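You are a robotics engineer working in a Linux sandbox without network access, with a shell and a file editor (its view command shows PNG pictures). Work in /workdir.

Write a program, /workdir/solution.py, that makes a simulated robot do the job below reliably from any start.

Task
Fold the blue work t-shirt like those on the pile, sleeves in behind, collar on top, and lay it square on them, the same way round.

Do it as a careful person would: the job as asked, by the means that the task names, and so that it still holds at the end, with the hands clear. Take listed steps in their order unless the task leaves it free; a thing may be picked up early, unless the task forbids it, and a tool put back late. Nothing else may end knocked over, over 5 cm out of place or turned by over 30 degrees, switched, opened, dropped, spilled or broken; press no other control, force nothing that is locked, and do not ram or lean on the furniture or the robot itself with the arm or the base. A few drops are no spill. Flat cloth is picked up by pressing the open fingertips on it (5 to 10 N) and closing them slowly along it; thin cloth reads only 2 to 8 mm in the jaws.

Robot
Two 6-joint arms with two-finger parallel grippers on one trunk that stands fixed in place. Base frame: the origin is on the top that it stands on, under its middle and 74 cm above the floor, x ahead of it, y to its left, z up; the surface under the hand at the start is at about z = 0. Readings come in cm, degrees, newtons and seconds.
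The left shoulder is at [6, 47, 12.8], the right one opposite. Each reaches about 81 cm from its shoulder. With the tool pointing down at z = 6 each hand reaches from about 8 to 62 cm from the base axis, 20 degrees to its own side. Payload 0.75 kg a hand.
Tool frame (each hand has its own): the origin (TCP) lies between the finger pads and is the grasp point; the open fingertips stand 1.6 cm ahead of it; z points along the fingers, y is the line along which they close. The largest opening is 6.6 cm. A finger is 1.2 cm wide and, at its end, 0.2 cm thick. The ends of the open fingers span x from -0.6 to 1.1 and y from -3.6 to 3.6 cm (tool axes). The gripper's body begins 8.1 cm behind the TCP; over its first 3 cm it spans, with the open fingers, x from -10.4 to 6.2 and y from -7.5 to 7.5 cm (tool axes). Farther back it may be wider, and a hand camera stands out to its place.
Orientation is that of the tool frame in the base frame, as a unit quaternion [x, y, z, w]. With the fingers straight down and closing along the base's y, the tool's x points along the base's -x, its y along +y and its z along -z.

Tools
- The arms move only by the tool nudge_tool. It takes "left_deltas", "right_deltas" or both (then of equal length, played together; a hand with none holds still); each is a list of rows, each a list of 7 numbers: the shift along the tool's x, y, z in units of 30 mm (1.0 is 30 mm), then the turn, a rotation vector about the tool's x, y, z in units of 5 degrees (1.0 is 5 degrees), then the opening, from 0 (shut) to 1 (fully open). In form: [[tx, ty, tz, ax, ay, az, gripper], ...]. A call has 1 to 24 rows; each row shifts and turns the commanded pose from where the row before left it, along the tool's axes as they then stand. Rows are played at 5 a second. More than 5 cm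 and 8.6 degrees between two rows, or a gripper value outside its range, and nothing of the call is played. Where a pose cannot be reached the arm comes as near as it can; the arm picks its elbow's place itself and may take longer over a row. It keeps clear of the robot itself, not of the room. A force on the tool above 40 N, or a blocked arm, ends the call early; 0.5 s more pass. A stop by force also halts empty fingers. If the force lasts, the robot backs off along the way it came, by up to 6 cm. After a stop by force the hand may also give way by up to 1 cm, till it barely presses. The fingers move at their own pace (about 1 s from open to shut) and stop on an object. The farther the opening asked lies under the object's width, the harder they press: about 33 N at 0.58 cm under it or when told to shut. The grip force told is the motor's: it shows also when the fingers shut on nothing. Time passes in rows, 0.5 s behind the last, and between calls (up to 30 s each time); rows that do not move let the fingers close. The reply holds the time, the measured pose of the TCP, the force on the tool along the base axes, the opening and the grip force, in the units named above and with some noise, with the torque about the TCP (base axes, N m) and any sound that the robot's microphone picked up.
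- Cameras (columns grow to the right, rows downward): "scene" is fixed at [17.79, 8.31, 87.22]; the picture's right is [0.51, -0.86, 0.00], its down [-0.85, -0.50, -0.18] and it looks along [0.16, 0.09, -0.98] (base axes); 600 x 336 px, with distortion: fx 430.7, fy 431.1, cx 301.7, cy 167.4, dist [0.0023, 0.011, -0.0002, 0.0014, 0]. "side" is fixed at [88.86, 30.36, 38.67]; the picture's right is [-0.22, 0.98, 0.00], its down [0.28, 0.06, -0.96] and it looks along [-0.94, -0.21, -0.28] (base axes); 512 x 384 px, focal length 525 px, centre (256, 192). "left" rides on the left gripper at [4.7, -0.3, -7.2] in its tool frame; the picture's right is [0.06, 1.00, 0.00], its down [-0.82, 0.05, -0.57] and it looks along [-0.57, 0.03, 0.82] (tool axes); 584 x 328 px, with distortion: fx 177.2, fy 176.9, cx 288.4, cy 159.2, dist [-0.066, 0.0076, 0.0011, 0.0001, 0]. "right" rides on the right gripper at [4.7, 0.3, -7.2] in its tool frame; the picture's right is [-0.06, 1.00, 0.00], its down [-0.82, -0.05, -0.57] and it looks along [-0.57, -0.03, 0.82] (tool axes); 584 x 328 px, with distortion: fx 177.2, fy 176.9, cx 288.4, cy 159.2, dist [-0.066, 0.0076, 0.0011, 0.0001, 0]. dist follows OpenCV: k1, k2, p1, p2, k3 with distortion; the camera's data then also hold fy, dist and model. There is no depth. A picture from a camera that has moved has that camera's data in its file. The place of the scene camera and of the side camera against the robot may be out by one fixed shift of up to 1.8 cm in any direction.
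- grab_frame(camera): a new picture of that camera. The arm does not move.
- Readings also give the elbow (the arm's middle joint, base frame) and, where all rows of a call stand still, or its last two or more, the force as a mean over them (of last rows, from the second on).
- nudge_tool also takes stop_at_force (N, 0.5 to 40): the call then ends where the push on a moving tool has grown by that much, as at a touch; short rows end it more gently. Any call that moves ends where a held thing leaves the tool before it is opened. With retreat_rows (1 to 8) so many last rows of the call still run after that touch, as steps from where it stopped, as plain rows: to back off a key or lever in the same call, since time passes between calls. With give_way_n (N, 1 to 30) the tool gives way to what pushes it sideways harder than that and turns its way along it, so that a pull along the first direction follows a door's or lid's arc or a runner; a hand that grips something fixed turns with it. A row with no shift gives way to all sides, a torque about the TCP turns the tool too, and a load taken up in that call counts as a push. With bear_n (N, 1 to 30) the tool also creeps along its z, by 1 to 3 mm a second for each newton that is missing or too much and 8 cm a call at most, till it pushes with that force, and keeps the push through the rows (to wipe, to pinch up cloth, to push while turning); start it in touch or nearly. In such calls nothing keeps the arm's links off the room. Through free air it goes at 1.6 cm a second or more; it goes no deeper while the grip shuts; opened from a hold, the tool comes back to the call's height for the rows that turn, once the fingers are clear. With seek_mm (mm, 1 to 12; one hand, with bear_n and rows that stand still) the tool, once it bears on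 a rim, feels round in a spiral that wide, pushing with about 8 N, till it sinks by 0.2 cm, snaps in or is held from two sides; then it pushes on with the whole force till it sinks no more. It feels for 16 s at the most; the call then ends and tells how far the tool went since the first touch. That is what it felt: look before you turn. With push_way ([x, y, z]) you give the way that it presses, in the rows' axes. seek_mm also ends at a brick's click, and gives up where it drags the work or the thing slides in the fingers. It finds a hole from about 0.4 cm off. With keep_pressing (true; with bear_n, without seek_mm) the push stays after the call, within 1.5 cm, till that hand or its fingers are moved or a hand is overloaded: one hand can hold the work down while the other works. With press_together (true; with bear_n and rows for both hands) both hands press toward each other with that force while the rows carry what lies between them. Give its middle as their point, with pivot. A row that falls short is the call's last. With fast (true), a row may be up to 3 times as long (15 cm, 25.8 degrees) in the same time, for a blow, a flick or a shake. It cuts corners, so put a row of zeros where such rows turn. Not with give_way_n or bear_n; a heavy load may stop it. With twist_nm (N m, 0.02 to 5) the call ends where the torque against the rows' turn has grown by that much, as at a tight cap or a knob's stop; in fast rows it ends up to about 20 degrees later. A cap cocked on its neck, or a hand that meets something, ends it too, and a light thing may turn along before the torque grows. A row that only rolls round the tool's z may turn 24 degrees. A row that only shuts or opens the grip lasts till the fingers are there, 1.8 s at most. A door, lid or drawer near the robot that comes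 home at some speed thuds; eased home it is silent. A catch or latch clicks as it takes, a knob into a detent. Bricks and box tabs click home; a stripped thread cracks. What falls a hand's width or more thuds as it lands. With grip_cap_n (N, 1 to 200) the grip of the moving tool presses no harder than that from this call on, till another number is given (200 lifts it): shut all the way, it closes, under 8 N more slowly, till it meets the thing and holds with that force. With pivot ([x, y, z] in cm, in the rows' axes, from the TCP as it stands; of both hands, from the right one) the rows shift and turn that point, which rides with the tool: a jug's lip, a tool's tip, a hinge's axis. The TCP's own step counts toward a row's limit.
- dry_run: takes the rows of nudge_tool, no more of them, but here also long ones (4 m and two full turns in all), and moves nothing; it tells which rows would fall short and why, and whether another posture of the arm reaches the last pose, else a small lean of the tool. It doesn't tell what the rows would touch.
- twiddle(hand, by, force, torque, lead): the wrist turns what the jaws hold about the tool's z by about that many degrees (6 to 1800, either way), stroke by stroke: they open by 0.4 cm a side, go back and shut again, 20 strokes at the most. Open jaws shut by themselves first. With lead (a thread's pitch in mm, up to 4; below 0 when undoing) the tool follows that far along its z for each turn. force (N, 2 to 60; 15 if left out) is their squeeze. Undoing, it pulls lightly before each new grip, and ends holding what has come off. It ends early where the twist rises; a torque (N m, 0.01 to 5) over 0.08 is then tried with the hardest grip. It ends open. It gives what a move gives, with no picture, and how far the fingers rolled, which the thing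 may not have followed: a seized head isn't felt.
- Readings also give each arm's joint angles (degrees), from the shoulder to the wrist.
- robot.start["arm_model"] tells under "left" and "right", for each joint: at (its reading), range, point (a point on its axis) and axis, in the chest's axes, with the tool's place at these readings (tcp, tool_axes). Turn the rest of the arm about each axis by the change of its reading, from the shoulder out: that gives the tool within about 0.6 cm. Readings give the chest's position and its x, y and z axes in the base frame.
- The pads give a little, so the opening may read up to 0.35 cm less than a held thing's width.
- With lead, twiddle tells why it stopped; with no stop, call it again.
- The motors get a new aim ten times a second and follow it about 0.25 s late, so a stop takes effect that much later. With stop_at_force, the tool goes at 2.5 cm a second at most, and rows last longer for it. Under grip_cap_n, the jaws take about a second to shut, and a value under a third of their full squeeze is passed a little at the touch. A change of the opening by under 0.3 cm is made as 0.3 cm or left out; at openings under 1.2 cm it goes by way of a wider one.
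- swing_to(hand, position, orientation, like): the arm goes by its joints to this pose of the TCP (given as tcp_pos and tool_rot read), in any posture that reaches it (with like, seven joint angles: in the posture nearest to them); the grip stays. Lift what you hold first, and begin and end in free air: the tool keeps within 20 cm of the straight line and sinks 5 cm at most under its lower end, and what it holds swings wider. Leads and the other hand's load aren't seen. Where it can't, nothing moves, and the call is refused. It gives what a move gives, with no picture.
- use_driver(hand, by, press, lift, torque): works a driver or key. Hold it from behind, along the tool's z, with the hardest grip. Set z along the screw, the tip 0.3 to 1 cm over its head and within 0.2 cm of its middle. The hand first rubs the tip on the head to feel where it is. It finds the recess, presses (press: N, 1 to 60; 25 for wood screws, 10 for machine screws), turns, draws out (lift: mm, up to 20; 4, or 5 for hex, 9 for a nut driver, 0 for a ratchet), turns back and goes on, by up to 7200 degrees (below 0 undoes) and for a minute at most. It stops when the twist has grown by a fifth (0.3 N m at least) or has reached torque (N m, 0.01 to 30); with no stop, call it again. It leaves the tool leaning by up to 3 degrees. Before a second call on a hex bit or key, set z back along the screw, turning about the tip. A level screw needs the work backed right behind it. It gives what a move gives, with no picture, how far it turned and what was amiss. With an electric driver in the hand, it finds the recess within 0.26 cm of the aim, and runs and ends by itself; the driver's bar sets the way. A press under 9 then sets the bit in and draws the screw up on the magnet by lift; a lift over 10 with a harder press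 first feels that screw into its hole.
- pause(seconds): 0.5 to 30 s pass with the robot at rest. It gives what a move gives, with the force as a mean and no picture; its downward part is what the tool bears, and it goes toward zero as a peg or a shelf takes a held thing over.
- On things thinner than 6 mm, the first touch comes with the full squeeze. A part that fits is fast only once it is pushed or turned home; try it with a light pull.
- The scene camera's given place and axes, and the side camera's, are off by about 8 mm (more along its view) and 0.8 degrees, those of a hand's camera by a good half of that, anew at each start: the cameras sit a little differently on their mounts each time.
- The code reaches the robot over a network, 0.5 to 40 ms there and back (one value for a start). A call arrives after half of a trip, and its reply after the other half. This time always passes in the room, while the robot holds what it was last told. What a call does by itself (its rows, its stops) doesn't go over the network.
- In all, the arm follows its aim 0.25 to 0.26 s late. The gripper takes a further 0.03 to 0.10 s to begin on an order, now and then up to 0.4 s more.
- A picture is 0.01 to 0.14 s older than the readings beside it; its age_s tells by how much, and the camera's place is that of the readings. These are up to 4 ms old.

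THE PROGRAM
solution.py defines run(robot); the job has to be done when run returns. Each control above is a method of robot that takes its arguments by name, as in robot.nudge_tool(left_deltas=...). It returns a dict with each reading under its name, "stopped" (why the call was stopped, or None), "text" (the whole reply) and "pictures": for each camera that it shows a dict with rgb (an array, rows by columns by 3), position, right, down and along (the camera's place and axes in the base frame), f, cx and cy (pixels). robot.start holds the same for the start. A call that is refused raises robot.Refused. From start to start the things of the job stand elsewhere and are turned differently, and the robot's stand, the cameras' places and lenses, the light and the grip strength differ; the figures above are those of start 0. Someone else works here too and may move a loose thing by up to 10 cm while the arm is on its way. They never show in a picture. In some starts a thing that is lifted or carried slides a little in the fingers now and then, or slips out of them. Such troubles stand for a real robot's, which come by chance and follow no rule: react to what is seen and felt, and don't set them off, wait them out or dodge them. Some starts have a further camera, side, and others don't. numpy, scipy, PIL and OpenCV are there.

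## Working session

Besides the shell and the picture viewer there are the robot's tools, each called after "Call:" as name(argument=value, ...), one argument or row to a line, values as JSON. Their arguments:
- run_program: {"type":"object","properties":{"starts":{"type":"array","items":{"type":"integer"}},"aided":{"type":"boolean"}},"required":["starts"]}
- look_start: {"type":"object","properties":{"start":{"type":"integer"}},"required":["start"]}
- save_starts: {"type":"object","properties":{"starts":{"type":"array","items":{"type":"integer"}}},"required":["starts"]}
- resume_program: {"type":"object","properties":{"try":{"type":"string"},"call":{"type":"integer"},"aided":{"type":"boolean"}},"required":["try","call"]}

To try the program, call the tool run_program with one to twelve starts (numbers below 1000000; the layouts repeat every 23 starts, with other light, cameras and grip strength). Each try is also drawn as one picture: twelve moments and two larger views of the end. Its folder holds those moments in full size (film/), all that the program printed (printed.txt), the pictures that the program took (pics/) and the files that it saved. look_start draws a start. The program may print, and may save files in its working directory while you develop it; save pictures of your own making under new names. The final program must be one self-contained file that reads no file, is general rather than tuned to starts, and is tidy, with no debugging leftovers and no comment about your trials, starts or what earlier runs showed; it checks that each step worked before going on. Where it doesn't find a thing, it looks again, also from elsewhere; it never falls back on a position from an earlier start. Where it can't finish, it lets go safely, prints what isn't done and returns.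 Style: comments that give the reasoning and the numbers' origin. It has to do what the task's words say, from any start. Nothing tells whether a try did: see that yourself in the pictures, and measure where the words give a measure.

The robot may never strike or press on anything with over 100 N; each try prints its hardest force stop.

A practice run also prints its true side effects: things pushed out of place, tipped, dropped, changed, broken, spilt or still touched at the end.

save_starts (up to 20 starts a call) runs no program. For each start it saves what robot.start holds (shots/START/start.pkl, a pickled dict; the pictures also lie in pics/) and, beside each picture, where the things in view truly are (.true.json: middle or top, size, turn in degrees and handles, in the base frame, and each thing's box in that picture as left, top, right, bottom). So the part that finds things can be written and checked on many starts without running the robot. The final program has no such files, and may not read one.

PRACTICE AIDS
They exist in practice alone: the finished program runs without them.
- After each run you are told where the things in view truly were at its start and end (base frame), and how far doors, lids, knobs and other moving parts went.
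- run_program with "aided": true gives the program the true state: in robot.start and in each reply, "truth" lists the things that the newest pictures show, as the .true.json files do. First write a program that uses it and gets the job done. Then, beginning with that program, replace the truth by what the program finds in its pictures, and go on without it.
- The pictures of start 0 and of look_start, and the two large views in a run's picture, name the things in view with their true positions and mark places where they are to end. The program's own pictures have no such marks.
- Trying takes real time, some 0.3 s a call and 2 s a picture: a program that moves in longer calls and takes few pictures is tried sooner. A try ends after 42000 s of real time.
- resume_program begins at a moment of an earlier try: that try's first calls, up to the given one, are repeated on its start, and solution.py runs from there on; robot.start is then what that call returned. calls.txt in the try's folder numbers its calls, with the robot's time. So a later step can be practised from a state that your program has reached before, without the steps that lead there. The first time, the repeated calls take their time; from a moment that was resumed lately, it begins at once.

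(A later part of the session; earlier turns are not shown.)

```bash
cd /workdir; ls runs | tail -4; cat src/job.py
```

```text
014_start5
015_start5
016_start5
017_start5
from arms import *
import copy

LOOKOUT = {h: [30, 50 * SIGN[h], 40, -90 * SIGN[h], 0, 1, 0] for h in BOTH}
INSET = 1.9
LOOP = 0.
SIDE_SPANS = 50.5, 64.
CAP = 170  # DBG
U, V = SHIRT.u, SHIRT.v

def inward(plan, tip):
    near = GRID[plan.cloth & (np.linalg.norm(GRID - tip, axis=-1) < 4)]
    if not len(near):
        raise Stopped('no cloth where it should lie')
    return unit(near.mean(0) - tip)

def bluntness(plan, scale=3):
    return np.where(plan.cloth, cv2.GaussianBlur(plan.cloth.astype(np.float32), (0, 0), scale * PX), np.inf)

def least(cost):
    return GRID[np.unravel_index(cost.argmin(), cost.shape)]

def tips(plan):
    """Tips of the cloth's outline, the sharpest first."""
    around, found = bluntness(plan), []
    around = np.where(around < .45, around - .7 * bluntness(plan, 10).clip(0, 1), np.inf)
    while len(found) < 6 and around.min() < np.inf:
        found.append(least(around))
        around[np.linalg.norm(GRID - found[-1], axis=-1) < 8] = np.inf
    return found

def hem_corners(plan):
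    part = np.hypot(U - HALF_BODY, V - LENGTH) < 22
    points = SHIRT.points[part] - [HALF_BODY, -LENGTH]
    pose, share = plan.fit(points, SHIRT.normals[part], plan.search(points, SHIRT.normals[part], range(0, 360, 10)))
    log('  # corner', rr(pose), round(share, 2))  # DBG
    return [pose[:2]] if share > .9 else []

def at_tip(plan, tip, inset):
    into = inward(plan, tip)
    return (*(tip + inset * into), angle(into) + 90)

def edge_at(plan, pose, side, v):
    """u of the cloth's edge on one side."""
    return local(pose, plan.rim(spot(pose, 0, v), pose[2] + 90 - 90 * side))[0]

class Job:
    def __init__(s, robot):
        s.robot, s.arms = robot, Arms(robot)
        s.table = s.pile = s.scene = None
        s.misses, s.avoid = 0, np.full(2, 999.)

    def mirror(s):
        s.arms.swap()
        s.scene.mirror()
        s.table = s.table[[0, 1, 3, 2]]
        s.pile, s.home, s.avoid = mirrored(s.pile), mirrored(s.home), s.avoid * [1, -1]

    def face_pile(s):
        if s.home[1] < 0:
            s.mirror()

    def views(s, hands=BOTH):
        a = s.arms
        if any(np.abs(a.pose[h] - LOOKOUT[h]).max() > 1 for h in hands):
            a.go({h: LOOKOUT[h] for h in hands}, step=13)
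        cameras = ['scene'] + [a.name[h] for h in hands]
        replies = [s.robot.grab_frame(camera=c) for c in cameras]
        remember(s, replies)  # DBG
        views = [View(r['pictures'][c], a.side) for r, c in zip(replies, cameras)]
        if s.scene is None:
            s.table = register(views, np.array([SCENE_SPREAD] + [HAND_SPREAD] * len(hands)))
            s.scene = copy.copy(views[0])
        else:
            views[0].pos, views[0].axes = s.scene.pos, s.scene.axes
            if hands:
                register(views[1:], np.array([HAND_SPREAD] * len(hands)), s.table)
        return views

    def look(s, hands=BOTH, z=.4, hanging=False):
        return Plan(s.views(hands), s.table, z, s.pile, hanging)

    def survey(s):
        s.arms.go({h: [None, None, max(28, s.arms.pose[h][2])] for h in BOTH})
        views = s.views()
        s.pile, cover = find_pile(views, s.table)
        s.home = s.pile.copy()
        s.square = 90. if wrap(s.pile[2]) > 0 else -90.
        log('  # table', rr(s.table), 'pile', rr(s.pile), cover)  # DBG

    def see_pile(s, guess, top=PILE_TOP):
        views = s.views()
        s.pile, cover = find_pile(views, s.table, guess, top)
        if s.pile is None:
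            s.pile = guess
        log('  # pile', rr(s.pile), 'wanted', rr(guess), round(cover, 2))  # DBG
        return views

    def push_pile(s, shift, turn, lengthwise):
        a, pile = s.arms, s.pile
        way = unit(turned(shift, -pile[2]))
        axis = int(lengthwise)
        normal = np.eye(2)[axis] * np.sign(way[axis])
        depth = (HALF_FOLDED + .1 if not lengthwise else 17.7 if way[1] > 0 else 16.5) + .9
        turn = np.clip(wrap(turn), *np.array([-.5, .5]) * np.linalg.norm(shift))
        aside = 170 * np.radians(turn) / np.linalg.norm(shift) * np.array([way[1], -way[0]])
        touch = aside - way * (depth + aside @ normal) / (way @ normal)
        end = pile + [*shift, turn]
        start, stop = placed(pile, touch - 3.3 * normal), placed(end, touch)
        twist = a.twist_for(P, (start + stop) / 2, pile[2] + 90 - 90 * axis, 0)
        a.go({P: [*start, 17, twist, 0, 1]}, {P: [*start, 2.3]}, ease=58.5)
        a.go({P: [*placed(pile, touch)]}, {P: [*stop, 2.3, twist + turn]}, {'rows': 1}, step=2.8, ease=58.5)
        a.go({P: [*placed(end, touch - 3.3 * normal), 2.8]}, {P: [None, None, 21]}, {P: LOOKOUT[P]}, ease=58.5)
        return end

    def slide_pile(s, goal, tolerance, top=PILE_TOP):
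        views, clear = None, 39.
        for _ in range(8):
            shift = goal[:2] - s.pile[:2]
            across, along = np.abs(turned(shift, -s.pile[2]))
            if max(across, along) < tolerance:
                break
            axis = heading(s.pile[2] + 90)
            passes_plate = across > 5 and max(goal[1], s.pile[1]) > 27 and min(goal[1], s.pile[1]) < 66
            if passes_plate and s.pile[0] < clear - 2:
                shift, lengthwise = axis * (clear + .5 - s.pile[0]) / axis[0], True
            elif passes_plate and goal[0] < clear - 1:
                shift, lengthwise = np.array([clear - 1 - s.pile[0], shift[1]]), False
            elif min(across, along) < .4 * max(across, along):
                lengthwise = along > across
            else:
                lengthwise = shift[0] > 0
                shift = axis * (shift @ axis) if lengthwise else shift - axis * (shift @ axis)
            try:
                guess = s.push_pile(shift, goal[2] - s.pile[2], lengthwise)
            except Stopped as why:
                log('STOPPED push', why)  # DBG
                s.arms.go({P: [*(s.arms.pose[P][:2] - 2 * unit(shift)), None]}, {P: [None, None, 21]})
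                guess, clear = s.pile + [*shift / 2, 0], clear + 3
            views = s.see_pile(guess, top)
        return views or s.views()

    def make_room(s):
        if abs(s.pile[1]) < 49:
            s.face_pile()
            end = np.nan_to_num(s.table[2], nan=99)
            s.slide_pile(np.array([39., min(53, end - 12), s.square]), 2.5)

    def middle(s, margin=0.):
        return min(0., s.pile[1] - 51) - margin if s.pile[1] > 0 else 2. + margin / 2

    def pair(s, x, y, z, span):
        return {h: [np.broadcast_to(x, 2)[i], y + SIGN[h] * span / 2, z, None, 0] for i, h in enumerate(BOTH)}

    def stretch(s, x, y, z, span, step, most):
        a = s.arms
        way = s.pair(x, y, z, span)
        a.go({h: [None, None, max(15, a.pose[h][2]), None, 0] for h in BOTH}, {h: way[h][:3] + [OUT, 0] for h in BOTH}, step=7)
        while True:
            reached = np.linalg.norm(a.at(P) - a.at(N))
            if span - reached > 2 or span >= most:
                log('  # span', round(reached, 1))  # DBG
                return reached
            span += step
            a.go(s.pair(x, y, z, span))

    def take_corner(s, views):
        a = s.arms
        plan = Plan(views, s.table, pile=s.pile, hanging=True)
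        fresh = [tip for tip in tips(plan) if np.linalg.norm(tip - s.avoid) > 11]
        spots = [at_tip(plan, tip, 2.6) for tip in hem_corners(plan) + fresh]
        note('heap', plan, dots=[p[:2] for p in spots[:2]])  # DBG
        hands = sorted(BOTH, key=lambda h: a.name[h])
        choices = [(p, [h for h in hands if can_pinch(h, np.array(p[:2]), 34)]) for p in spots if p[0] < s.far_edge() - 2]
        choices = [(p, able[0]) for p, able in choices if able]
        if not choices:
            raise Stopped('no corner of the shirt is in reach')
        place, hand = choices[s.misses % len(choices)]
        s.misses += 1
        a.pinch({hand: place}, wish=20 * np.cos(np.radians(place[2] - 90 - azimuth(hand, place))), above=14)
        a.go({hand: [None, None, 25, None, 0]}, step=6)
        s.misses = 0
        if hand == P:
            s.mirror()

    def put_down(s, x, y):
        a = s.arms
        a.go({N: [x, y, 5, OUT]}, step=6)
        s.avoid = np.array([x, y])
        a.release([N])

    def far_edge(s):
        return np.nan_to_num(s.table[0], nan=70)

    def take_tail(s):
        a = s.arms
        a.go({N: [None, None, max(25, a.pose[N][2]), None, 0]}, {N: [26, -26, 79, OUT]}, {N: [22, -13, 77.5, OUT], 'step': 3}, {'rows': 3}, step=8)
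        snap(s, 'hang', ('scene',))  # DBG
        a.go({N: [32, -44, 50, OUT]}, step=4.9)
        plan = s.look([P], hanging=True)
        cloth = GRID[plan.cloth]
        if not len(cloth):
            raise Stopped('the tail is not to be seen')
        place = at_tip(plan, cloth[(cloth @ [-.2, 1]).argmax()], 3.5)
        note('tail', plan, dots=[place[:2]])  # DBG
        if not can_pinch(P, np.array(place[:2]), 30):
            s.put_down(36, 12)
            raise Stopped('the tail is out of reach')
        a.pinch({P: place})
        return s.stretch(36, s.middle(5), 52, 54, 4.5, 76)

    def turn_over(s, plan, pose, hem):
        near = edge_at(plan, pose, -1, 14) + 3
        spots = {P: (*s.below_shoulder(plan, pose, max(near, -19)), pose[2]), N: (*spot(hem, HALF_BODY - 2.2, LENGTH - 2.2), hem[2] + 45)}
        note('turn', plan, dots=[p[:2] for p in spots.values()])  # DBG
        s.arms.pinch(spots)
        return s.stretch(36, s.middle(5), 52, 62, 4, 76)

    def trail(s, span):
        a = s.arms
        if span > SIDE_SPANS[1]:
            y = s.middle(6)
            a.go(s.pair(28, y, 47, span), {'rows': 1}, s.pair([51, 52], y, 9, span), step=4.9)
        else:
            a.go(s.pair(25, 2, 77, span - 1), {'rows': 5}, step=7)
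            a.go(s.pair(30, 5, 62, span - 1), s.pair([58, 52], 10, 34, span - 1), s.pair([64, 58], 10, 14, span - 1), step=4.9)
        a.release([P], up=6)
        return s.look([P], hanging=True)

    def next_hold(s, plan, span):
        """Where the free hand is to pinch, and the span that is sure to be slack there."""
        held = s.arms.pose[N][:2]
        if span > SIDE_SPANS[1]:
            part = (U < 5) & (V < 34)
            pose = plan.search(SHIRT.points[part], SHIRT.normals[part], range(10, 70, 5), (np.array([-HALF_BODY, -LENGTH]), held, 12))
            pose, share = plan.fit_near(SHIRT, pose, -18, 6, 17)
        else:
            part = (U > -20) & (U < 14) & (V < 7)
            pose = plan.search(SHIRT.points[part], SHIRT.normals[part], range(60, 111, 5), (np.zeros(2), np.array([24, 8]), 14))
            pose, share = plan.fit_part(part, pose)
        away = np.linalg.norm(GRID - held, axis=-1)
        cost = GRID @ [1, .4 * (span < SIDE_SPANS[1])] + 60 * bluntness(plan)
        place = (*spot(pose, -17.2, 4.9 + 2.2), pose[2] + 20) if share > .9 else at_tip(plan, least(np.where((away > 25) & (away < 56) & (GRID[..., 0] > 11), cost, np.inf)), 3.)
        note('lobe', plan, [placed(pose, SHIRT.corners)], [place[:2]], pose=pose, share=share)  # DBG
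        return place, 50 if share > .9 else max(28, np.linalg.norm(place[:2] - held) - 3)

    def lay_by_side(s, span):
        a = s.arms
        for _ in range(3):
            if SIDE_SPANS[0] < span < SIDE_SPANS[1]:
                break
            place, slack = s.next_hold(s.trail(span), span)
            s.cap()  # DBG
            if not a.holds(N):
                raise Stopped('the corner has slipped out')
            a.pinch({P: place})
            span = s.stretch(46, s.middle(), 54, slack, 4, 76)
        s.lay(min(span, 62) - 1, np.array([11, 8]))
        s.avoid = a.pose[N][:2].copy()

    def cap(s):  # DBG
        if s.arms.last['time'] > CAP: raise Stopped('dev cap fold')  # DBG

    def lay(s, span, ends):
        a, y = s.arms, s.middle()
        a.go(s.pair(66, y, 52, span), {'rows': 2}, step=5)
        a.go(s.pair(ends + 39, y, 33, span), s.pair(ends + 19, y, 11, span), s.pair(ends + 5, y, 3, span), s.pair(ends, y, 2.2, span), step=4.9)
        a.release(BOTH)

    def find_flat(s, plan):
        part = (U > -12) & (U < 30)
        pose = plan.search(SHIRT.points[part], SHIRT.normals[part], range(-30, 31, 5), (np.zeros(2), np.array([31, 32]), 25))
        pose, _ = plan.fit_part(part, pose)
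        top, top_share = plan.fit_part((U > -11) & (U < 20) & (V < 7), pose)
        hem, hem_share = plan.fit_part((U > -10) & (V > 48), pose)
        axis = top[:2] - spot(hem, 0, LENGTH)
        pose = np.r_[top[:2], angle(axis) - 90]
        flat = min(top_share, hem_share) > .8 and abs(np.linalg.norm(axis) - LENGTH) < 6
        u, v = np.moveaxis(local(pose, GRID) * [1, -1], -1, 0)
        chest = plan.cloth & (plan.distance < -2) & (np.abs(u) < 11) & (np.abs(v - 20) < 8)
        white, yellow = plan.ink(chest) if flat else ([], [])
        if plan.area > 1500:  # DBG
            note('laid', plan, [placed(top, SHIRT.points[V < 30]), placed(hem, SHIRT.points[V > 35])], pose=pose, turns=[top[2], hem[2]], length=np.linalg.norm(axis), shares=[top_share, hem_share], yellow=len(yellow) / PX**2, ink=local(pose, white.mean(0)) if len(white) else [], near=[edge_at(plan, pose, -1, v) for v in (8, 20, 34, 48, 58)], far=[edge_at(plan, pose, 1, v) for v in (34, 48, 58)])  # DBG
        return flat, len(yellow) > 2 * PX**2, pose, hem

    def see_flat(s):
        """Look for the shirt lying open, with its collar to either side."""
        views = s.views()
        for _ in range(2):
            plan = Plan(views, s.table, pile=s.pile)
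            found = s.find_flat(plan)
            if found[0]:
                break
            s.mirror()
            for v in views:
                v.mirror()
        return (plan, *found)

    def spread(s):
        a = s.arms
        for _ in range(3):
            if a.holds(N):
                span = s.take_tail()
            elif a.holds(P):
                s.mirror()
                span = s.take_tail()
                s.mirror()
            else:
                plan, flat, face_up, pose, hem = s.see_flat()
                if flat and face_up and max(edge_at(plan, pose, -1, v) for v in (10, 55)) < -12.5:
                    return plan, pose
                s.cap()  # DBG
                if flat:
                    span = s.turn_over(plan, pose, hem)
                else:
                    s.take_corner(plan.views)
                    span = s.take_tail()
            s.lay_by_side(span)
        raise Stopped('the shirt does not lie flat yet')

    def below_shoulder(s, plan, pose, u):
        return plan.rim(spot(pose, u, 12), pose[2] + 90) - (INSET + .2) * heading(pose[2] + 90)

    def take_line(s, plan, pose, u_top, u_hem):
        spots = {P: s.below_shoulder(plan, pose, u_top), N: plan.rim(spot(pose, u_hem, 50), pose[2] - 90) + INSET * heading(pose[2] + 90)}
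        note('tuck', plan, dots=list(spots.values()), u=[u_top, u_hem])  # DBG
        s.arms.pinch({h: (*spots[h], pose[2]) for h in BOTH})
        return spots, np.linalg.norm(spots[P] - spots[N]) + .5

    def fold_near(s, plan, pose):
        a = s.arms
        spots, span = s.take_line(plan, pose, -14.7, -14.2)
        a.go({h: [*spots[h], 15] for h in BOTH}, s.pair(46, s.middle(), 54, span), step=7)
        s.lay(span, np.array([13.5, 13.5]))

    def fold_far(s):
        a, plan, height = s.arms, s.look(), 21
        flat, face_up, pose, _ = s.find_flat(plan)
        top, hem = edge_at(plan, pose, -1, 9), edge_at(plan, pose, -1, 56)
        if not (flat and face_up and abs(top + HALF_FOLDED) < 4 and abs(hem + HALF_FOLDED) < 5):
            raise Stopped('the first side is not folded in')
        spots, span = s.take_line(plan, pose, (top + 3 * HALF_FOLDED) / 2 + .5, hem + 2 * HALF_FOLDED)
        along, inward, centre = unit(spots[P] - spots[N]), -heading(pose[2]), (spots[P] + spots[N]) / 2
        def line(back, z):
            return {h: [*(centre + back * inward + SIGN[h] * span / 2 * along), z, None, 0] for h in BOTH}
        a.go(line(2.5, 5), line(height - 1, height), {'rows': 2}, line(6, 6.5), line(-1, 2.2), {'rows': 1}, step=4.5)
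        a.release(BOTH)
        return pose

    def carry(s, half):
        a = s.arms
        held = angle(a.pose[P][:2] - a.pose[N][:2])
        twist = {h: a.pose[h][3] for h in BOTH}
        def line(middle, z, turn):
            return {h: [*(middle + SIGN[h] * half * heading(turn)), z, twist[h] + wrap(turn - held), 12, 0] for h in BOTH}
        return line, held

    def fold_across(s, pose):
        a = s.arms
        if s.home[1] < 0:
            s.mirror()
            pose = mirrored(pose)
        plan = s.look(z=.7)
        top, share = plan.fit_part((np.abs(U) < 11.5) & (V < 12), pose)
        pose[:2] = top[:2]
        edges = np.array([[edge_at(plan, pose, side, v) for v in (8, 20, 34, 48, 58)] for side in (-1, 1)])
        toward = s.square > 0
        v = FOLDED_LENGTH + .8 + (LOOP if toward else -LOOP)
        spots = {h: spot(pose, edge_at(plan, pose, side, v) - 2.1 * side, v) for h, side in zip(BOTH, (1, -1) if toward else (-1, 1))}
        note('strip', plan, [placed(top, SHIRT.points[(np.abs(U) < 14) & (V < 12)])], list(spots.values()), share=share, left=edges[0], right=edges[1])  # DBG
        if np.abs(edges[1] - edges[0] - 27)[:3].max() > 7:
            raise Stopped('the sides are not folded in')
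        a.pinch({h: (*spots[h], pose[2] + 90) for h in BOTH}, z=.3)
        line, held = s.carry(np.linalg.norm(spots[P] - spots[N]) / 2 + .3)
        middle = (spots[P] + spots[N]) / 2
        swing = [line(middle + (np.array([36, -12]) - middle) * k, 41, held + wrap(90 - held) * k) for k in (.25, .5, .75, 1)]
        a.go(line(middle, 41, held), *swing, line(np.array([54, -19]), 39, 90), {'rows': 3}, step=4.5)
        snap(s, 'hang')  # DBG
        a.go(line(np.array([21, -19]), 6.5, 90), line(np.array([15, -19]), 3, 90), {'rows': 1}, step=4)
        a.release(BOTH)

    def find_packet(s, plan, middle):
        fold = [plan.rim(middle + [-8, y], 180) for y in (-8, 8)]
        pose = np.r_[(fold[0] + fold[1]) / 2, angle(fold[1] - fold[0])]
        sides = np.array([[edge_at(plan, pose, side, v) for v in (5, 15, 25)] for side in (-1, 1)])
        pose[:2] = spot(pose, sides[:, 0].mean(), 0)
        length = [-local(pose, plan.rim(spot(pose, u + sides[:, 2].mean() - sides[:, 0].mean(), 15), pose[2] - 90))[1] for u in (-7.3, 0, 7.3)]
        note('packet', plan, [[spot(pose, -14, 0), spot(pose, 14, 0)]], pose=pose, left=sides[0], right=sides[1], length=length)  # DBG
        return pose, sides[1, 0] - sides[0, 0], np.mean(length[::2]) + .4

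    def stack(s):
        a = s.arms
        plan = s.look(z=1.5)
        pose, width, length = s.find_packet(plan, np.array([30, -19]))
        if abs(width - 27) > 7 or abs(length - FOLDED_LENGTH) > 9:
            raise Stopped('the cross fold has not held')
        clear = max(spot(pose, width / 2, v)[1] for v in (0, length))
        s.slide_pile(np.array([36., clear + HALF_FOLDED + 2.5, s.square]), 2.)
        bite = (1., 2.5)[ST % 2]
        a.pinch({h: (*spot(pose, SIGN[h] * (width / 2 - 2.3), bite), pose[2] + 90) for h in BOTH}, z=.7, above=12, wish=12, gap=.65)
        line, held = s.carry(width / 2 - 2)
        turn = 90 + wrap(s.pile[2] - s.square)
        def over(v, z):
            return line(spot(s.pile, 0, v - FOLDED_LENGTH / 2), PILE_TOP + z, turn)
        end = (FOLDED_LENGTH + length) / 2 - LOOP
        a.go(line(spot(pose, 0, 4), 10, held), line(spot(pose, 0, 22), 36, held), line(spot(pose, 0, 22), PILE_TOP + 41, held), over(-5, 41), over(-5, 36), {'rows': 4}, step=4.5)
        snap(s, 'above')  # DBG
        a.go(over(end - 6, 6.5), over(end, 3.2), {'rows': 1}, step=3.5, ease=58.5)
        snap(s, 'down')  # DBG
        a.release(BOTH)
        plan = Plan(s.views(), s.table, PILE_TOP + 1.5)
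        note('done', plan, [placed(s.pile, PILE.points)], pile=s.pile)  # DBG
        snap(s, 'end', ('side',))  # DBG

    def recover(s):
        a = s.arms
        keep = [h for h in BOTH if a.holds(h)][-1:]
        for h in BOTH:
            if h not in keep and a.pose[h][5] < 1:
                a.release([h], up=max(0, 16 - a.pose[h][2]))
        if keep and abs(s.pile[1]) < 45:
            y = -18 * np.sign(s.pile[1])
            a.go({keep[0]: [28, 10 * SIGN[keep[0]], 66, OUT]}, {keep[0]: [24, y, 48, OUT]}, {keep[0]: [20, y, 14, OUT]}, step=6)
            a.release(keep)

def run(robot):
    job = Job(robot)
    job.survey()
    for _ in range(10):
        try:
            job.make_room()
            job.fold_near(*job.spread())
            job.fold_across(job.fold_far())
            job.stack()
            break
        except Stopped as why:
            log('STOPPED', why)  # DBG
            if 'fold' in str(why): break  # DBG
            try:
                job.recover()
            except Stopped as why:
                log('STOPPED in recover', why)  # DBG
    else:
        print('Not done')
        return  # DBG
    if abs(job.pile[1]) > 45: return  # DBG
    job.face_pile()
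    job.slide_pile(job.home, 1.8, PILE_TOP + 1.5)
```

```bash
cd /workdir; cat runs/016_start5/log.txt | cut -c1-220; echo; cat runs/017_start5/log.txt | cut -c1-220; python3 tools/lk.py 016 hang,doubled,lies,above,reverse,done,end,packet scene,side 3 520 0,0,1,1 5
```

```text
  # truth {'centre': [29.8, -4.4, 0.3], 'own_corners': [[50.5, 29.8, 1.2], [9.4, 29.8, 1.2], [20.8, -19.0, 0.1], [62.5, -22.0, -1.9]], 'neck': [27.6, -34.6, 0.2], 'lies_open': 0.88, 'top_z': 2.3} [41.4, 54.0, 4.9] 84.0
  # table [59.6, nan, nan, nan] pile [40.6, 54.0, 85.4]
  # truth {'centre': [29.8, -4.4, 0.3], 'own_corners': [[50.5, 29.8, 1.2], [9.4, 29.8, 1.2], [20.8, -19.0, 0.1], [62.5, -22.0, -1.9]], 'neck': [27.6, -34.6, 0.2], 'lies_open': 0.88, 'top_z': 2.3} [41.4, 54.0, 4.9] 84.0
  # 1 laid {'pose': [22.62, 32.25, 11.43], 'turns': [5.33, 22.01], 'length': 69.28, 'shares': [0.74, 0.52], 'yellow': 0.0, 'ink': [], 'near': [-19.2, -21.4, -23.2, -24.8, -26.3], 'far': [23.5, 26.2, 48.6]} area 3010 dots
  # 1 laid {'pose': [27.55, 36.27, 0.96], 'turns': [2.94, 2.34], 'length': 66.72, 'shares': [1.0, 0.98], 'yellow': 12.81, 'ink': [0.44, -18.3], 'near': [-19.3, -20.3, -22.0, -22.5, -23.1], 'far': [24.3, 24.0, 23.4]} area
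t=97.0 w=133 n=18 N[49.9, -2.0, 1.1, -2.9] t21 e[0.1, 0.4, 1.0] F[9.0, 12.0, 9.0] o0.46
t=98.3 w=149 n=4 N[53.9, -7.0, 2.5, -2.9] t21 e[-0.3, 0.9, -0.4] F[17.0, 20.0, 1.0] o0.46
  # truth {'centre': [32.9, -5.7, 0.4], 'own_corners': [[57.4, 22.6, 1.2], [16.4, 27.5, 1.2], [22.0, -19.1, 0.1], [62.1, -19.4, -2.9]], 'neck': [29.0, -33.7, 0.2], 'lies_open': 0.81, 'top_z': 2.9} [41.4, 54.0, 4.9] 84.0
  # 2 tuck {} area 2652 dots [[10.5, -5.3]]
t=104.3 w=239 n=19 P[10.5, -5.3, 1.0, -1.0] t0 e[0.3, -0.2, 1.0] F[0.0, -3.0, 15.0] o0.36
t=108.9 w=306 n=20 P[9.5, -25.6, 39.0, -3.7] t86 e[0.7, 0.2, -1.3] F[0.0, 23.0, -9.0] o0.36 N[53.4, -29.4, 39.0, -5.6] t31 e[0.4, 0.4, -0.5] F[-1.0, 0.0, -6.0] o0.43
  # truth {'centre': [31.8, -28.6, 23.3], 'own_corners': [[56.2, -23.7, 7.8], [12.7, -26.3, 1.6], [12.0, -28.3, 20.3], [57.4, -29.0, 15.0]], 'neck': [26.9, -29.2, 8.1], 'lies_open': 0.1, 'top_z': 38.6} None None
  # 3 hang
t=112.5 w=367 n=15 P[12.6, 9.4, 3.0, -3.7] t0 e[0.5, 0.2, -0.2] F[2.0, -11.0, 1.0] o0.34 N[56.4, 5.6, 3.0, -5.6] t44 e[-0.2, -0.0, 0.2] F[-14.0, -14.0, 3.0] o0.43
t=115.3 w=422 n=7 P[12.6, 9.4, 15.0, -3.7] t0 e[0.5, 0.7, -1.0] F[1.0, -2.0, -6.0] o2.93 N[56.4, 5.6, 15.0, -5.6] t57 e[-0.1, 0.1, -2.3] F[6.0, 6.0, -6.0] o2.93
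t=117.6 w=425 n=9 P[30.0, 50.0, 40.0, -90.0] t4 e[0.1, 0.3, -0.2] F[-5.0, 0.0, -10.0] o6.6 N[30.0, -50.0, 40.0, 90.0] t4 e[0.3, -0.1, -0.0] F[-1.0, -1.0, -7.0] o6.6
  # truth {'centre': [34.2, -4.8, 0.7], 'own_corners': [[59.1, -20.5, 0.2], [14.7, -13.6, 0.1], [13.5, -6.8, 1.0], [58.4, -15.2, 0.5]], 'neck': [28.4, -19.9, 0.9], 'lies_open': 0.48, 'top_z': 2.8} [41.4, 54.0, 4.9] 84.0
  # 4 doubled {'pose': [32.41, -24.27, 175.64], 'top': 176.54, 'share': 0.81, 'length': 34.6, 'left': [-48.8, -48.0, -24.0], 'right': [23.6, 27.6, 23.8]} area 1591 dots []
  # truth {'centre': [34.2, -4.8, 0.7], 'own_corners': [[59.1, -20.5, 0.2], [14.7, -13.6, 0.1], [13.5, -6.8, 1.0], [58.4, -15.2, 0.5]], 'neck': [28.4, -19.9, 0.9], 'lies_open': 0.48, 'top_z': 2.8} [41.4, 54.0, 4.9] 84.0
  # 5 lies
t=122.3 w=489 n=18 P[20.4, 9.3, 1.1, -94.4] t0 e[0.6, -0.2, 1.0] F[-0.0, 0.0, 14.0] o0.62 N[18.5, -16.0, 1.3, -4.4] t0 e[0.5, 0.0, 1.0] F[-4.0, -12.0, 17.0] o0.77
t=126.3 w=601 n=17 P[24.0, 16.0, 52.0, -90.0] t40 e[0.3, -0.4, -0.4] F[-1.0, 2.0, -12.0] o0.53 N[24.0, -10.2, 52.0, 0.0] t47 e[-0.2, 0.8, -0.4] F[4.0, 10.0, 12.0] o0.55
  # truth {'centre': [26.5, 3.5, 34.1], 'own_corners': [[27.2, -11.6, 12.8], [22.2, -6.9, 45.4], [21.1, 7.2, 29.5], [30.3, -3.7, 6.6]], 'neck': [28.1, -9.2, 44.4], 'lies_open': 0.11, 'top_z': 52.9} None None
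  # 6 above
t=128.9 w=667 n=10 P[44.0, 16.0, 31.0, -90.0] t10 e[0.2, -0.0, -0.0] F[-15.0, 11.0, -14.0] o0.53 N[44.0, -10.2, 31.0, 0.0] t20 e[-0.3, 0.2, 0.5] F[2.0, 2.0, 4.0] o0.53
  # truth {'centre': [44.1, 2.9, 14.7], 'own_corners': [[39.3, -12.5, 0.2], [41.7, -10.7, 25.2], [39.8, 5.2, 8.8], [33.1, -3.7, 0.2]], 'neck': [47.7, -10.7, 23.9], 'lies_open': 0.14, 'top_z': 32.5} None None
  # 7 reverse
t=132.3 w=759 n=14 P[18.2, 16.0, 2.8, -90.0] t0 e[0.8, 0.2, 0.4] F[2.0, -2.0, 8.0] o0.5 N[18.2, -10.2, 2.8, 0.0] t0 e[0.4, 0.3, 0.7] F[2.0, 4.0, 5.0] o0.53
t=134.3 w=783 n=7 P[18.2, 16.0, 14.8, -90.0] t0 e[0.4, 0.7, -0.8] F[1.0, -1.0, -6.0] o3.0 N[18.2, -10.2, 14.8, 0.0] t0 e[0.2, -0.3, -0.9] F[0.0, 1.0, -7.0] o2.93
t=136.5 w=785 n=8 P[30.0, 50.0, 40.0, -90.0] t4 e[0.1, 0.2, 0.1] F[-6.0, -1.0, -10.0] o6.6 N[30.0, -50.0, 40.0, 90.0] t4 e[-0.0, 0.0, 0.1] F[-7.0, 2.0, -11.0] o6.6
  # truth {'centre': [30.7, 3.1, 1.3], 'own_corners': [[37.0, -12.1, 0.2], [17.7, -13.0, 0.2], [30.9, 4.7, 0.1], [30.9, -3.7, 0.1]], 'neck': [28.4, -12.4, 1.2], 'lies_open': 0.3, 'top_z': 5.4} [41.4, 54.0, 4.9] 84.0
  # 8 done {'left': [-14.5, -14.8, -14.0, -12.7], 'right': [18.7, 17.6, 16.9, 16.7]} area 995 dots []
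  # truth {'centre': [30.7, 3.1, 1.3], 'own_corners': [[37.0, -12.1, 0.2], [17.7, -13.0, 0.2], [30.9, 4.7, 0.1], [30.9, -3.7, 0.1]], 'neck': [28.4, -12.4, 1.2], 'lies_open': 0.3, 'top_z': 5.4} [41.4, 54.0, 4.9] 84.0
  # 9 end

  # truth {'centre': [29.0, -4.5, 0.7], 'own_corners': [[37.9, 31.8, 0.2], [21.5, 30.9, 0.2], [31.8, -22.6, 0.9], [33.6, -21.4, 0.3]], 'neck': [30.5, -34.6, 0.2], 'lies_open': 0.54, 'top_z': 2.9} [41.4, 54.0, 4.9] 84.0
  # table [59.5, nan, nan, nan] pile [40.6, 54.1, 85.5]
  # truth {'centre': [29.0, -4.5, 0.7], 'own_corners': [[37.9, 31.8, 0.2], [21.5, 30.9, 0.2], [31.8, -22.6, 0.9], [33.6, -21.4, 0.3]], 'neck': [30.5, -34.6, 0.2], 'lies_open': 0.54, 'top_z': 2.9} [41.4, 54.0, 4.9] 84.0
  # 1 strip {} area 1858 dots [[17.2, -0.1], [40.3, -0.1]]
t=125.0 w=534 n=19 P[19.7, -0.1, 1.1, -90.0] t0 e[-0.3, -0.0, 0.9] F[-4.0, 10.0, 10.0] o0.77 N[37.8, -0.1, 1.1, 90.0] t1 e[1.0, -0.1, 1.1] F[13.0, 17.0, 10.0] o0.55
t=130.4 w=611 n=25 P[53.8, -9.2, 38.9, -180.0] t92 e[-0.4, -0.4, -0.4] F[-17.0, 20.0, -9.0] o0.67 N[54.0, -28.6, 39.0, 0.0] t40 e[-0.2, 0.3, 0.7] F[7.0, 4.0, 9.0] o0.34
t=131.1 w=626 n=25 P[53.8, -9.2, 38.9, -180.0] t92 e[-0.4, -0.4, -0.4] F[-16.0, 20.0, -8.0] o0.67 N[54.0, -28.6, 39.0, 0.0] t40 e[-0.2, 0.3, 0.6] F[9.0, 4.0, 10.0] o0.34
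  # truth {'centre': [55.3, -19.7, 22.5], 'own_corners': [[58.7, -29.0, 9.6], [55.7, -8.7, 12.3], [57.4, -15.9, 10.0], [56.0, -28.3, 9.0]], 'neck': [50.8, -22.5, 3.2], 'lies_open': 0.09, 'top_z': 40.9} None None
  # 2 hang
t=134.7 w=707 n=15 P[15.0, -9.4, 3.0, -180.0] t4 e[0.1, 0.4, -0.2] F[-1.0, 12.0, 1.0] o0.67 N[15.0, -28.6, 3.0, 0.0] t0 e[0.5, -0.2, 0.4] F[5.0, 8.0, -0.0] o0.34
t=136.7 w=731 n=7 P[15.0, -9.4, 15.0, -180.0] t14 e[-0.0, 0.3, -2.1] F[0.0, -5.0, -5.0] o4.68 N[15.0, -28.6, 15.0, 0.0] t0 e[0.1, -0.4, -0.5] F[1.0, 0.0, -7.0] o4.66
t=138.4 w=736 n=6 P[30.0, 50.0, 40.0, -90.0] t4 e[-0.5, -0.1, 0.3] F[-5.0, 1.0, -9.0] o6.6 N[30.0, -50.0, 40.0, 90.0] t4 e[-0.4, 0.1, 0.3] F[-6.0, 1.0, -12.0] o6.6
  # truth {'centre': [28.2, -18.6, 1.5], 'own_corners': [[42.4, -26.5, 0.2], [40.1, -6.2, 1.1], [37.7, -18.5, 2.3], [38.5, -24.8, 0.3]], 'neck': [41.7, -24.2, 0.2], 'lies_open': 0.28, 'top_z': 6.6} [41.4, 54.0, 4.9] 84.0
  # 3 packet {'pose': [12.34, -18.3, 86.42], 'left': [-13.9, -14.1, -15.9], 'right': [15.3, 18.4, 20.2], 'length': [30.9, 30.9, 30.6]} area 946 dots []
  # truth {'centre': [28.2, -18.6, 1.5], 'own_corners': [[42.4, -26.5, 0.2], [40.1, -6.2, 1.1], [37.7, -18.5, 2.3], [38.5, -24.8, 0.3]], 'neck': [41.7, -24.2, 0.2], 'lies_open': 0.28, 'top_z': 6.6} [41.4, 54.0, 4.9] 84.0
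  # 4 lies
10
```

View /workdir/out/a.png

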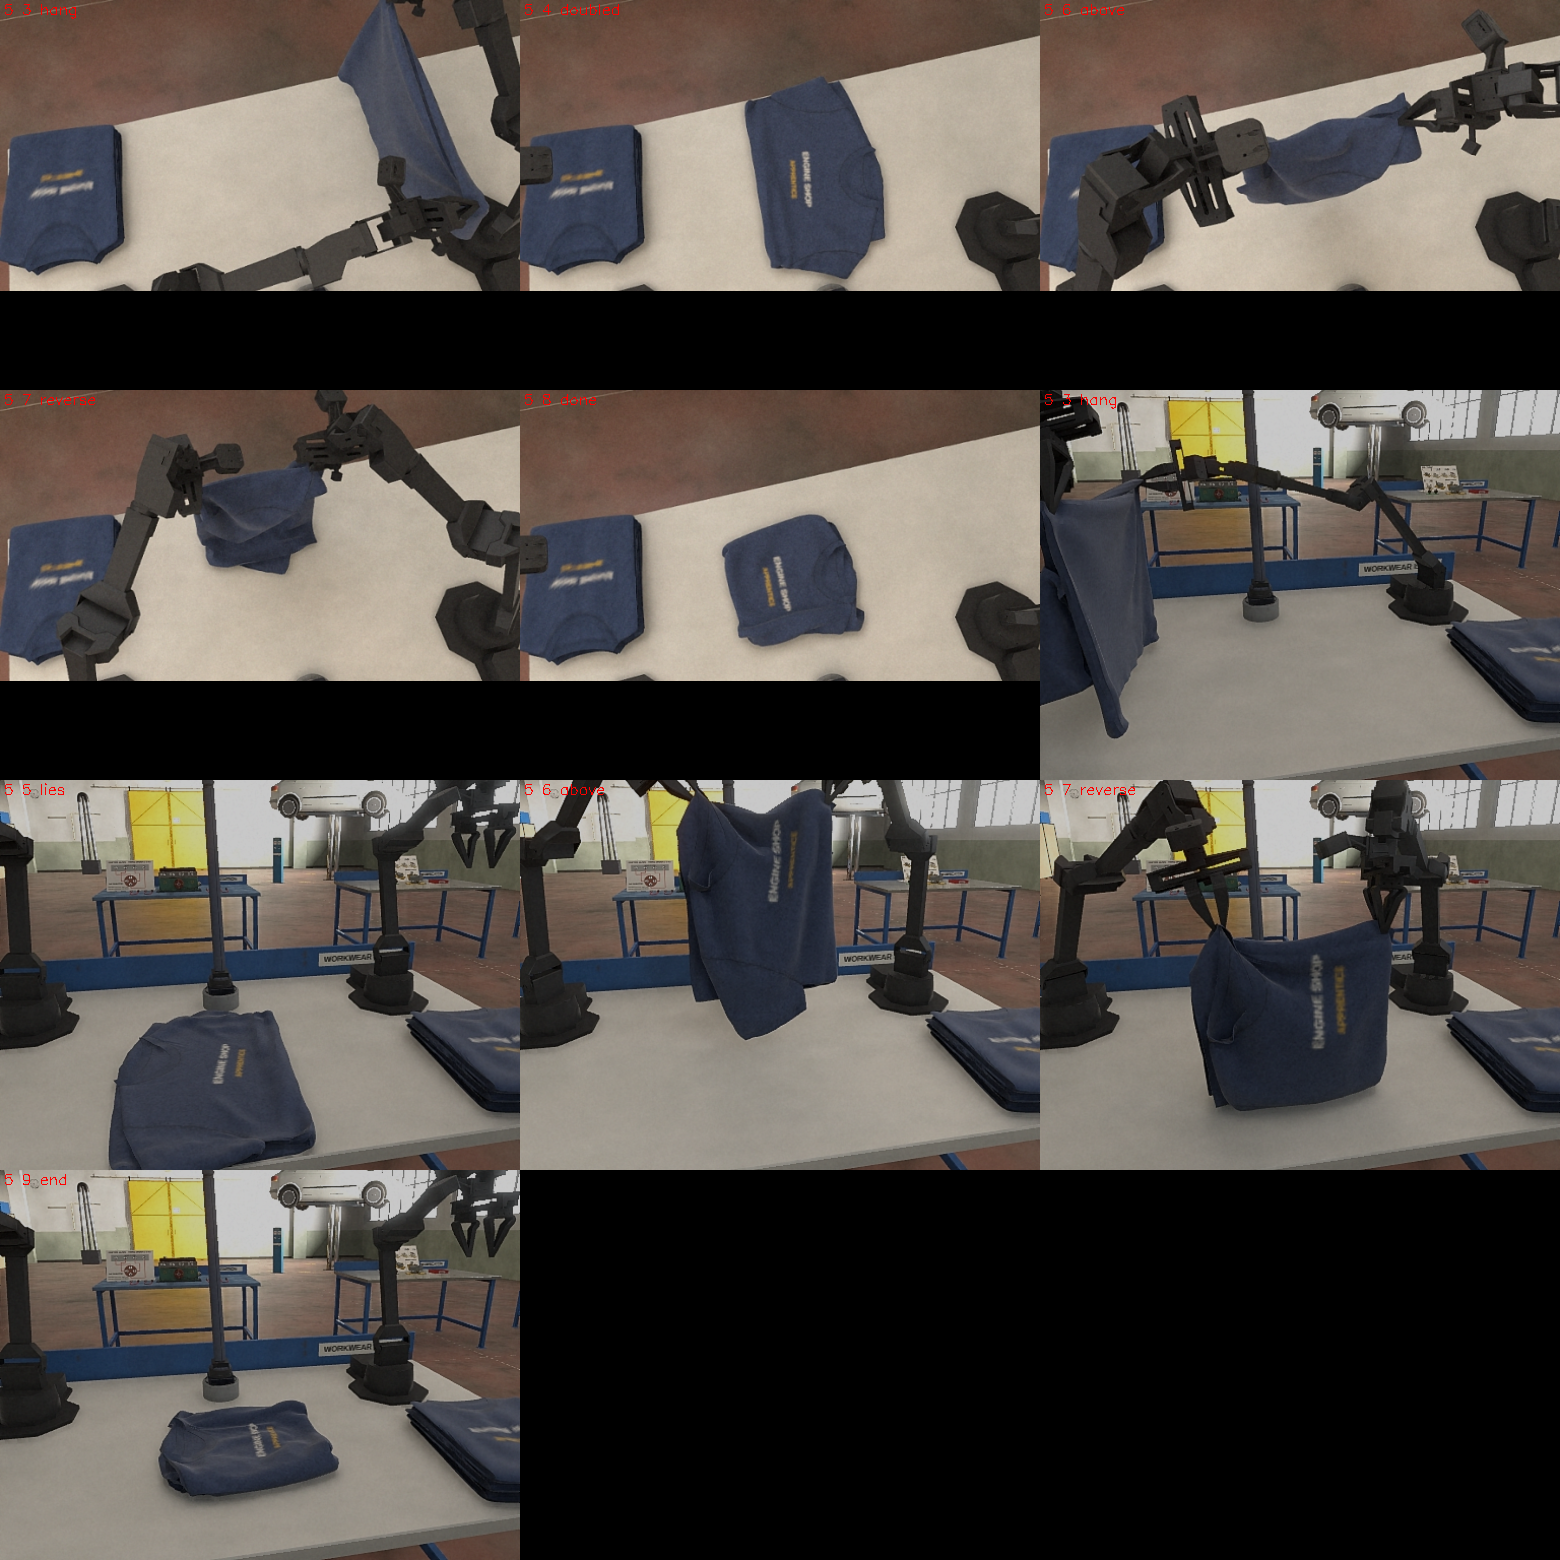

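```bash
cd /workdir; python3 tools/lk.py 017 hang,lies scene,side 2 520 0,0,1,1 5; cp out/a.png out/b.png; cat tools/vs.py | head -40; python3 tools/vs.py 016 laid,doubled,done 3 7 0 70 -45 45 5
```

```text
3
# vs.py run pattern ncols scale x0 x1 y0 y1 starts... : sheet of the program's plan drawings
import sys,glob,cv2,os; sys.path.insert(0,'/workdir/tools')
from vw import sheet
run,pat,n,sc=sys.argv[1],sys.argv[2],int(sys.argv[3]),float(sys.argv[4]); x0,x1,y0,y1=map(float,sys.argv[5:9]); ims=[]
for a in sys.argv[9:]:
    st,_,ix=a.partition(':')
    fs=sorted(f for p in pat.split(',') for f in glob.glob(f'/workdir/runs/{run}_start{st}/v*_{p}.jpg'))
    if ix: fs=[fs[int(i)] for i in ix.split(',') if -len(fs)<=int(i)<len(fs)]
    for f in fs:
        im=cv2.imread(f)[int((82-x1)*8):int((82-x0)*8),int((100-y1)*8):int((100-y0)*8)]
        im=cv2.resize(im,None,fx=sc/8,fy=sc/8,interpolation=cv2.INTER_AREA); cv2.putText(im,st+' '+os.path.basename(f)[1:-4],(3,14),0,.5,(0,0,255),1); ims.append(im)
print(len(ims)); sheet(ims,n,'/workdir/out/a.png')
3
```

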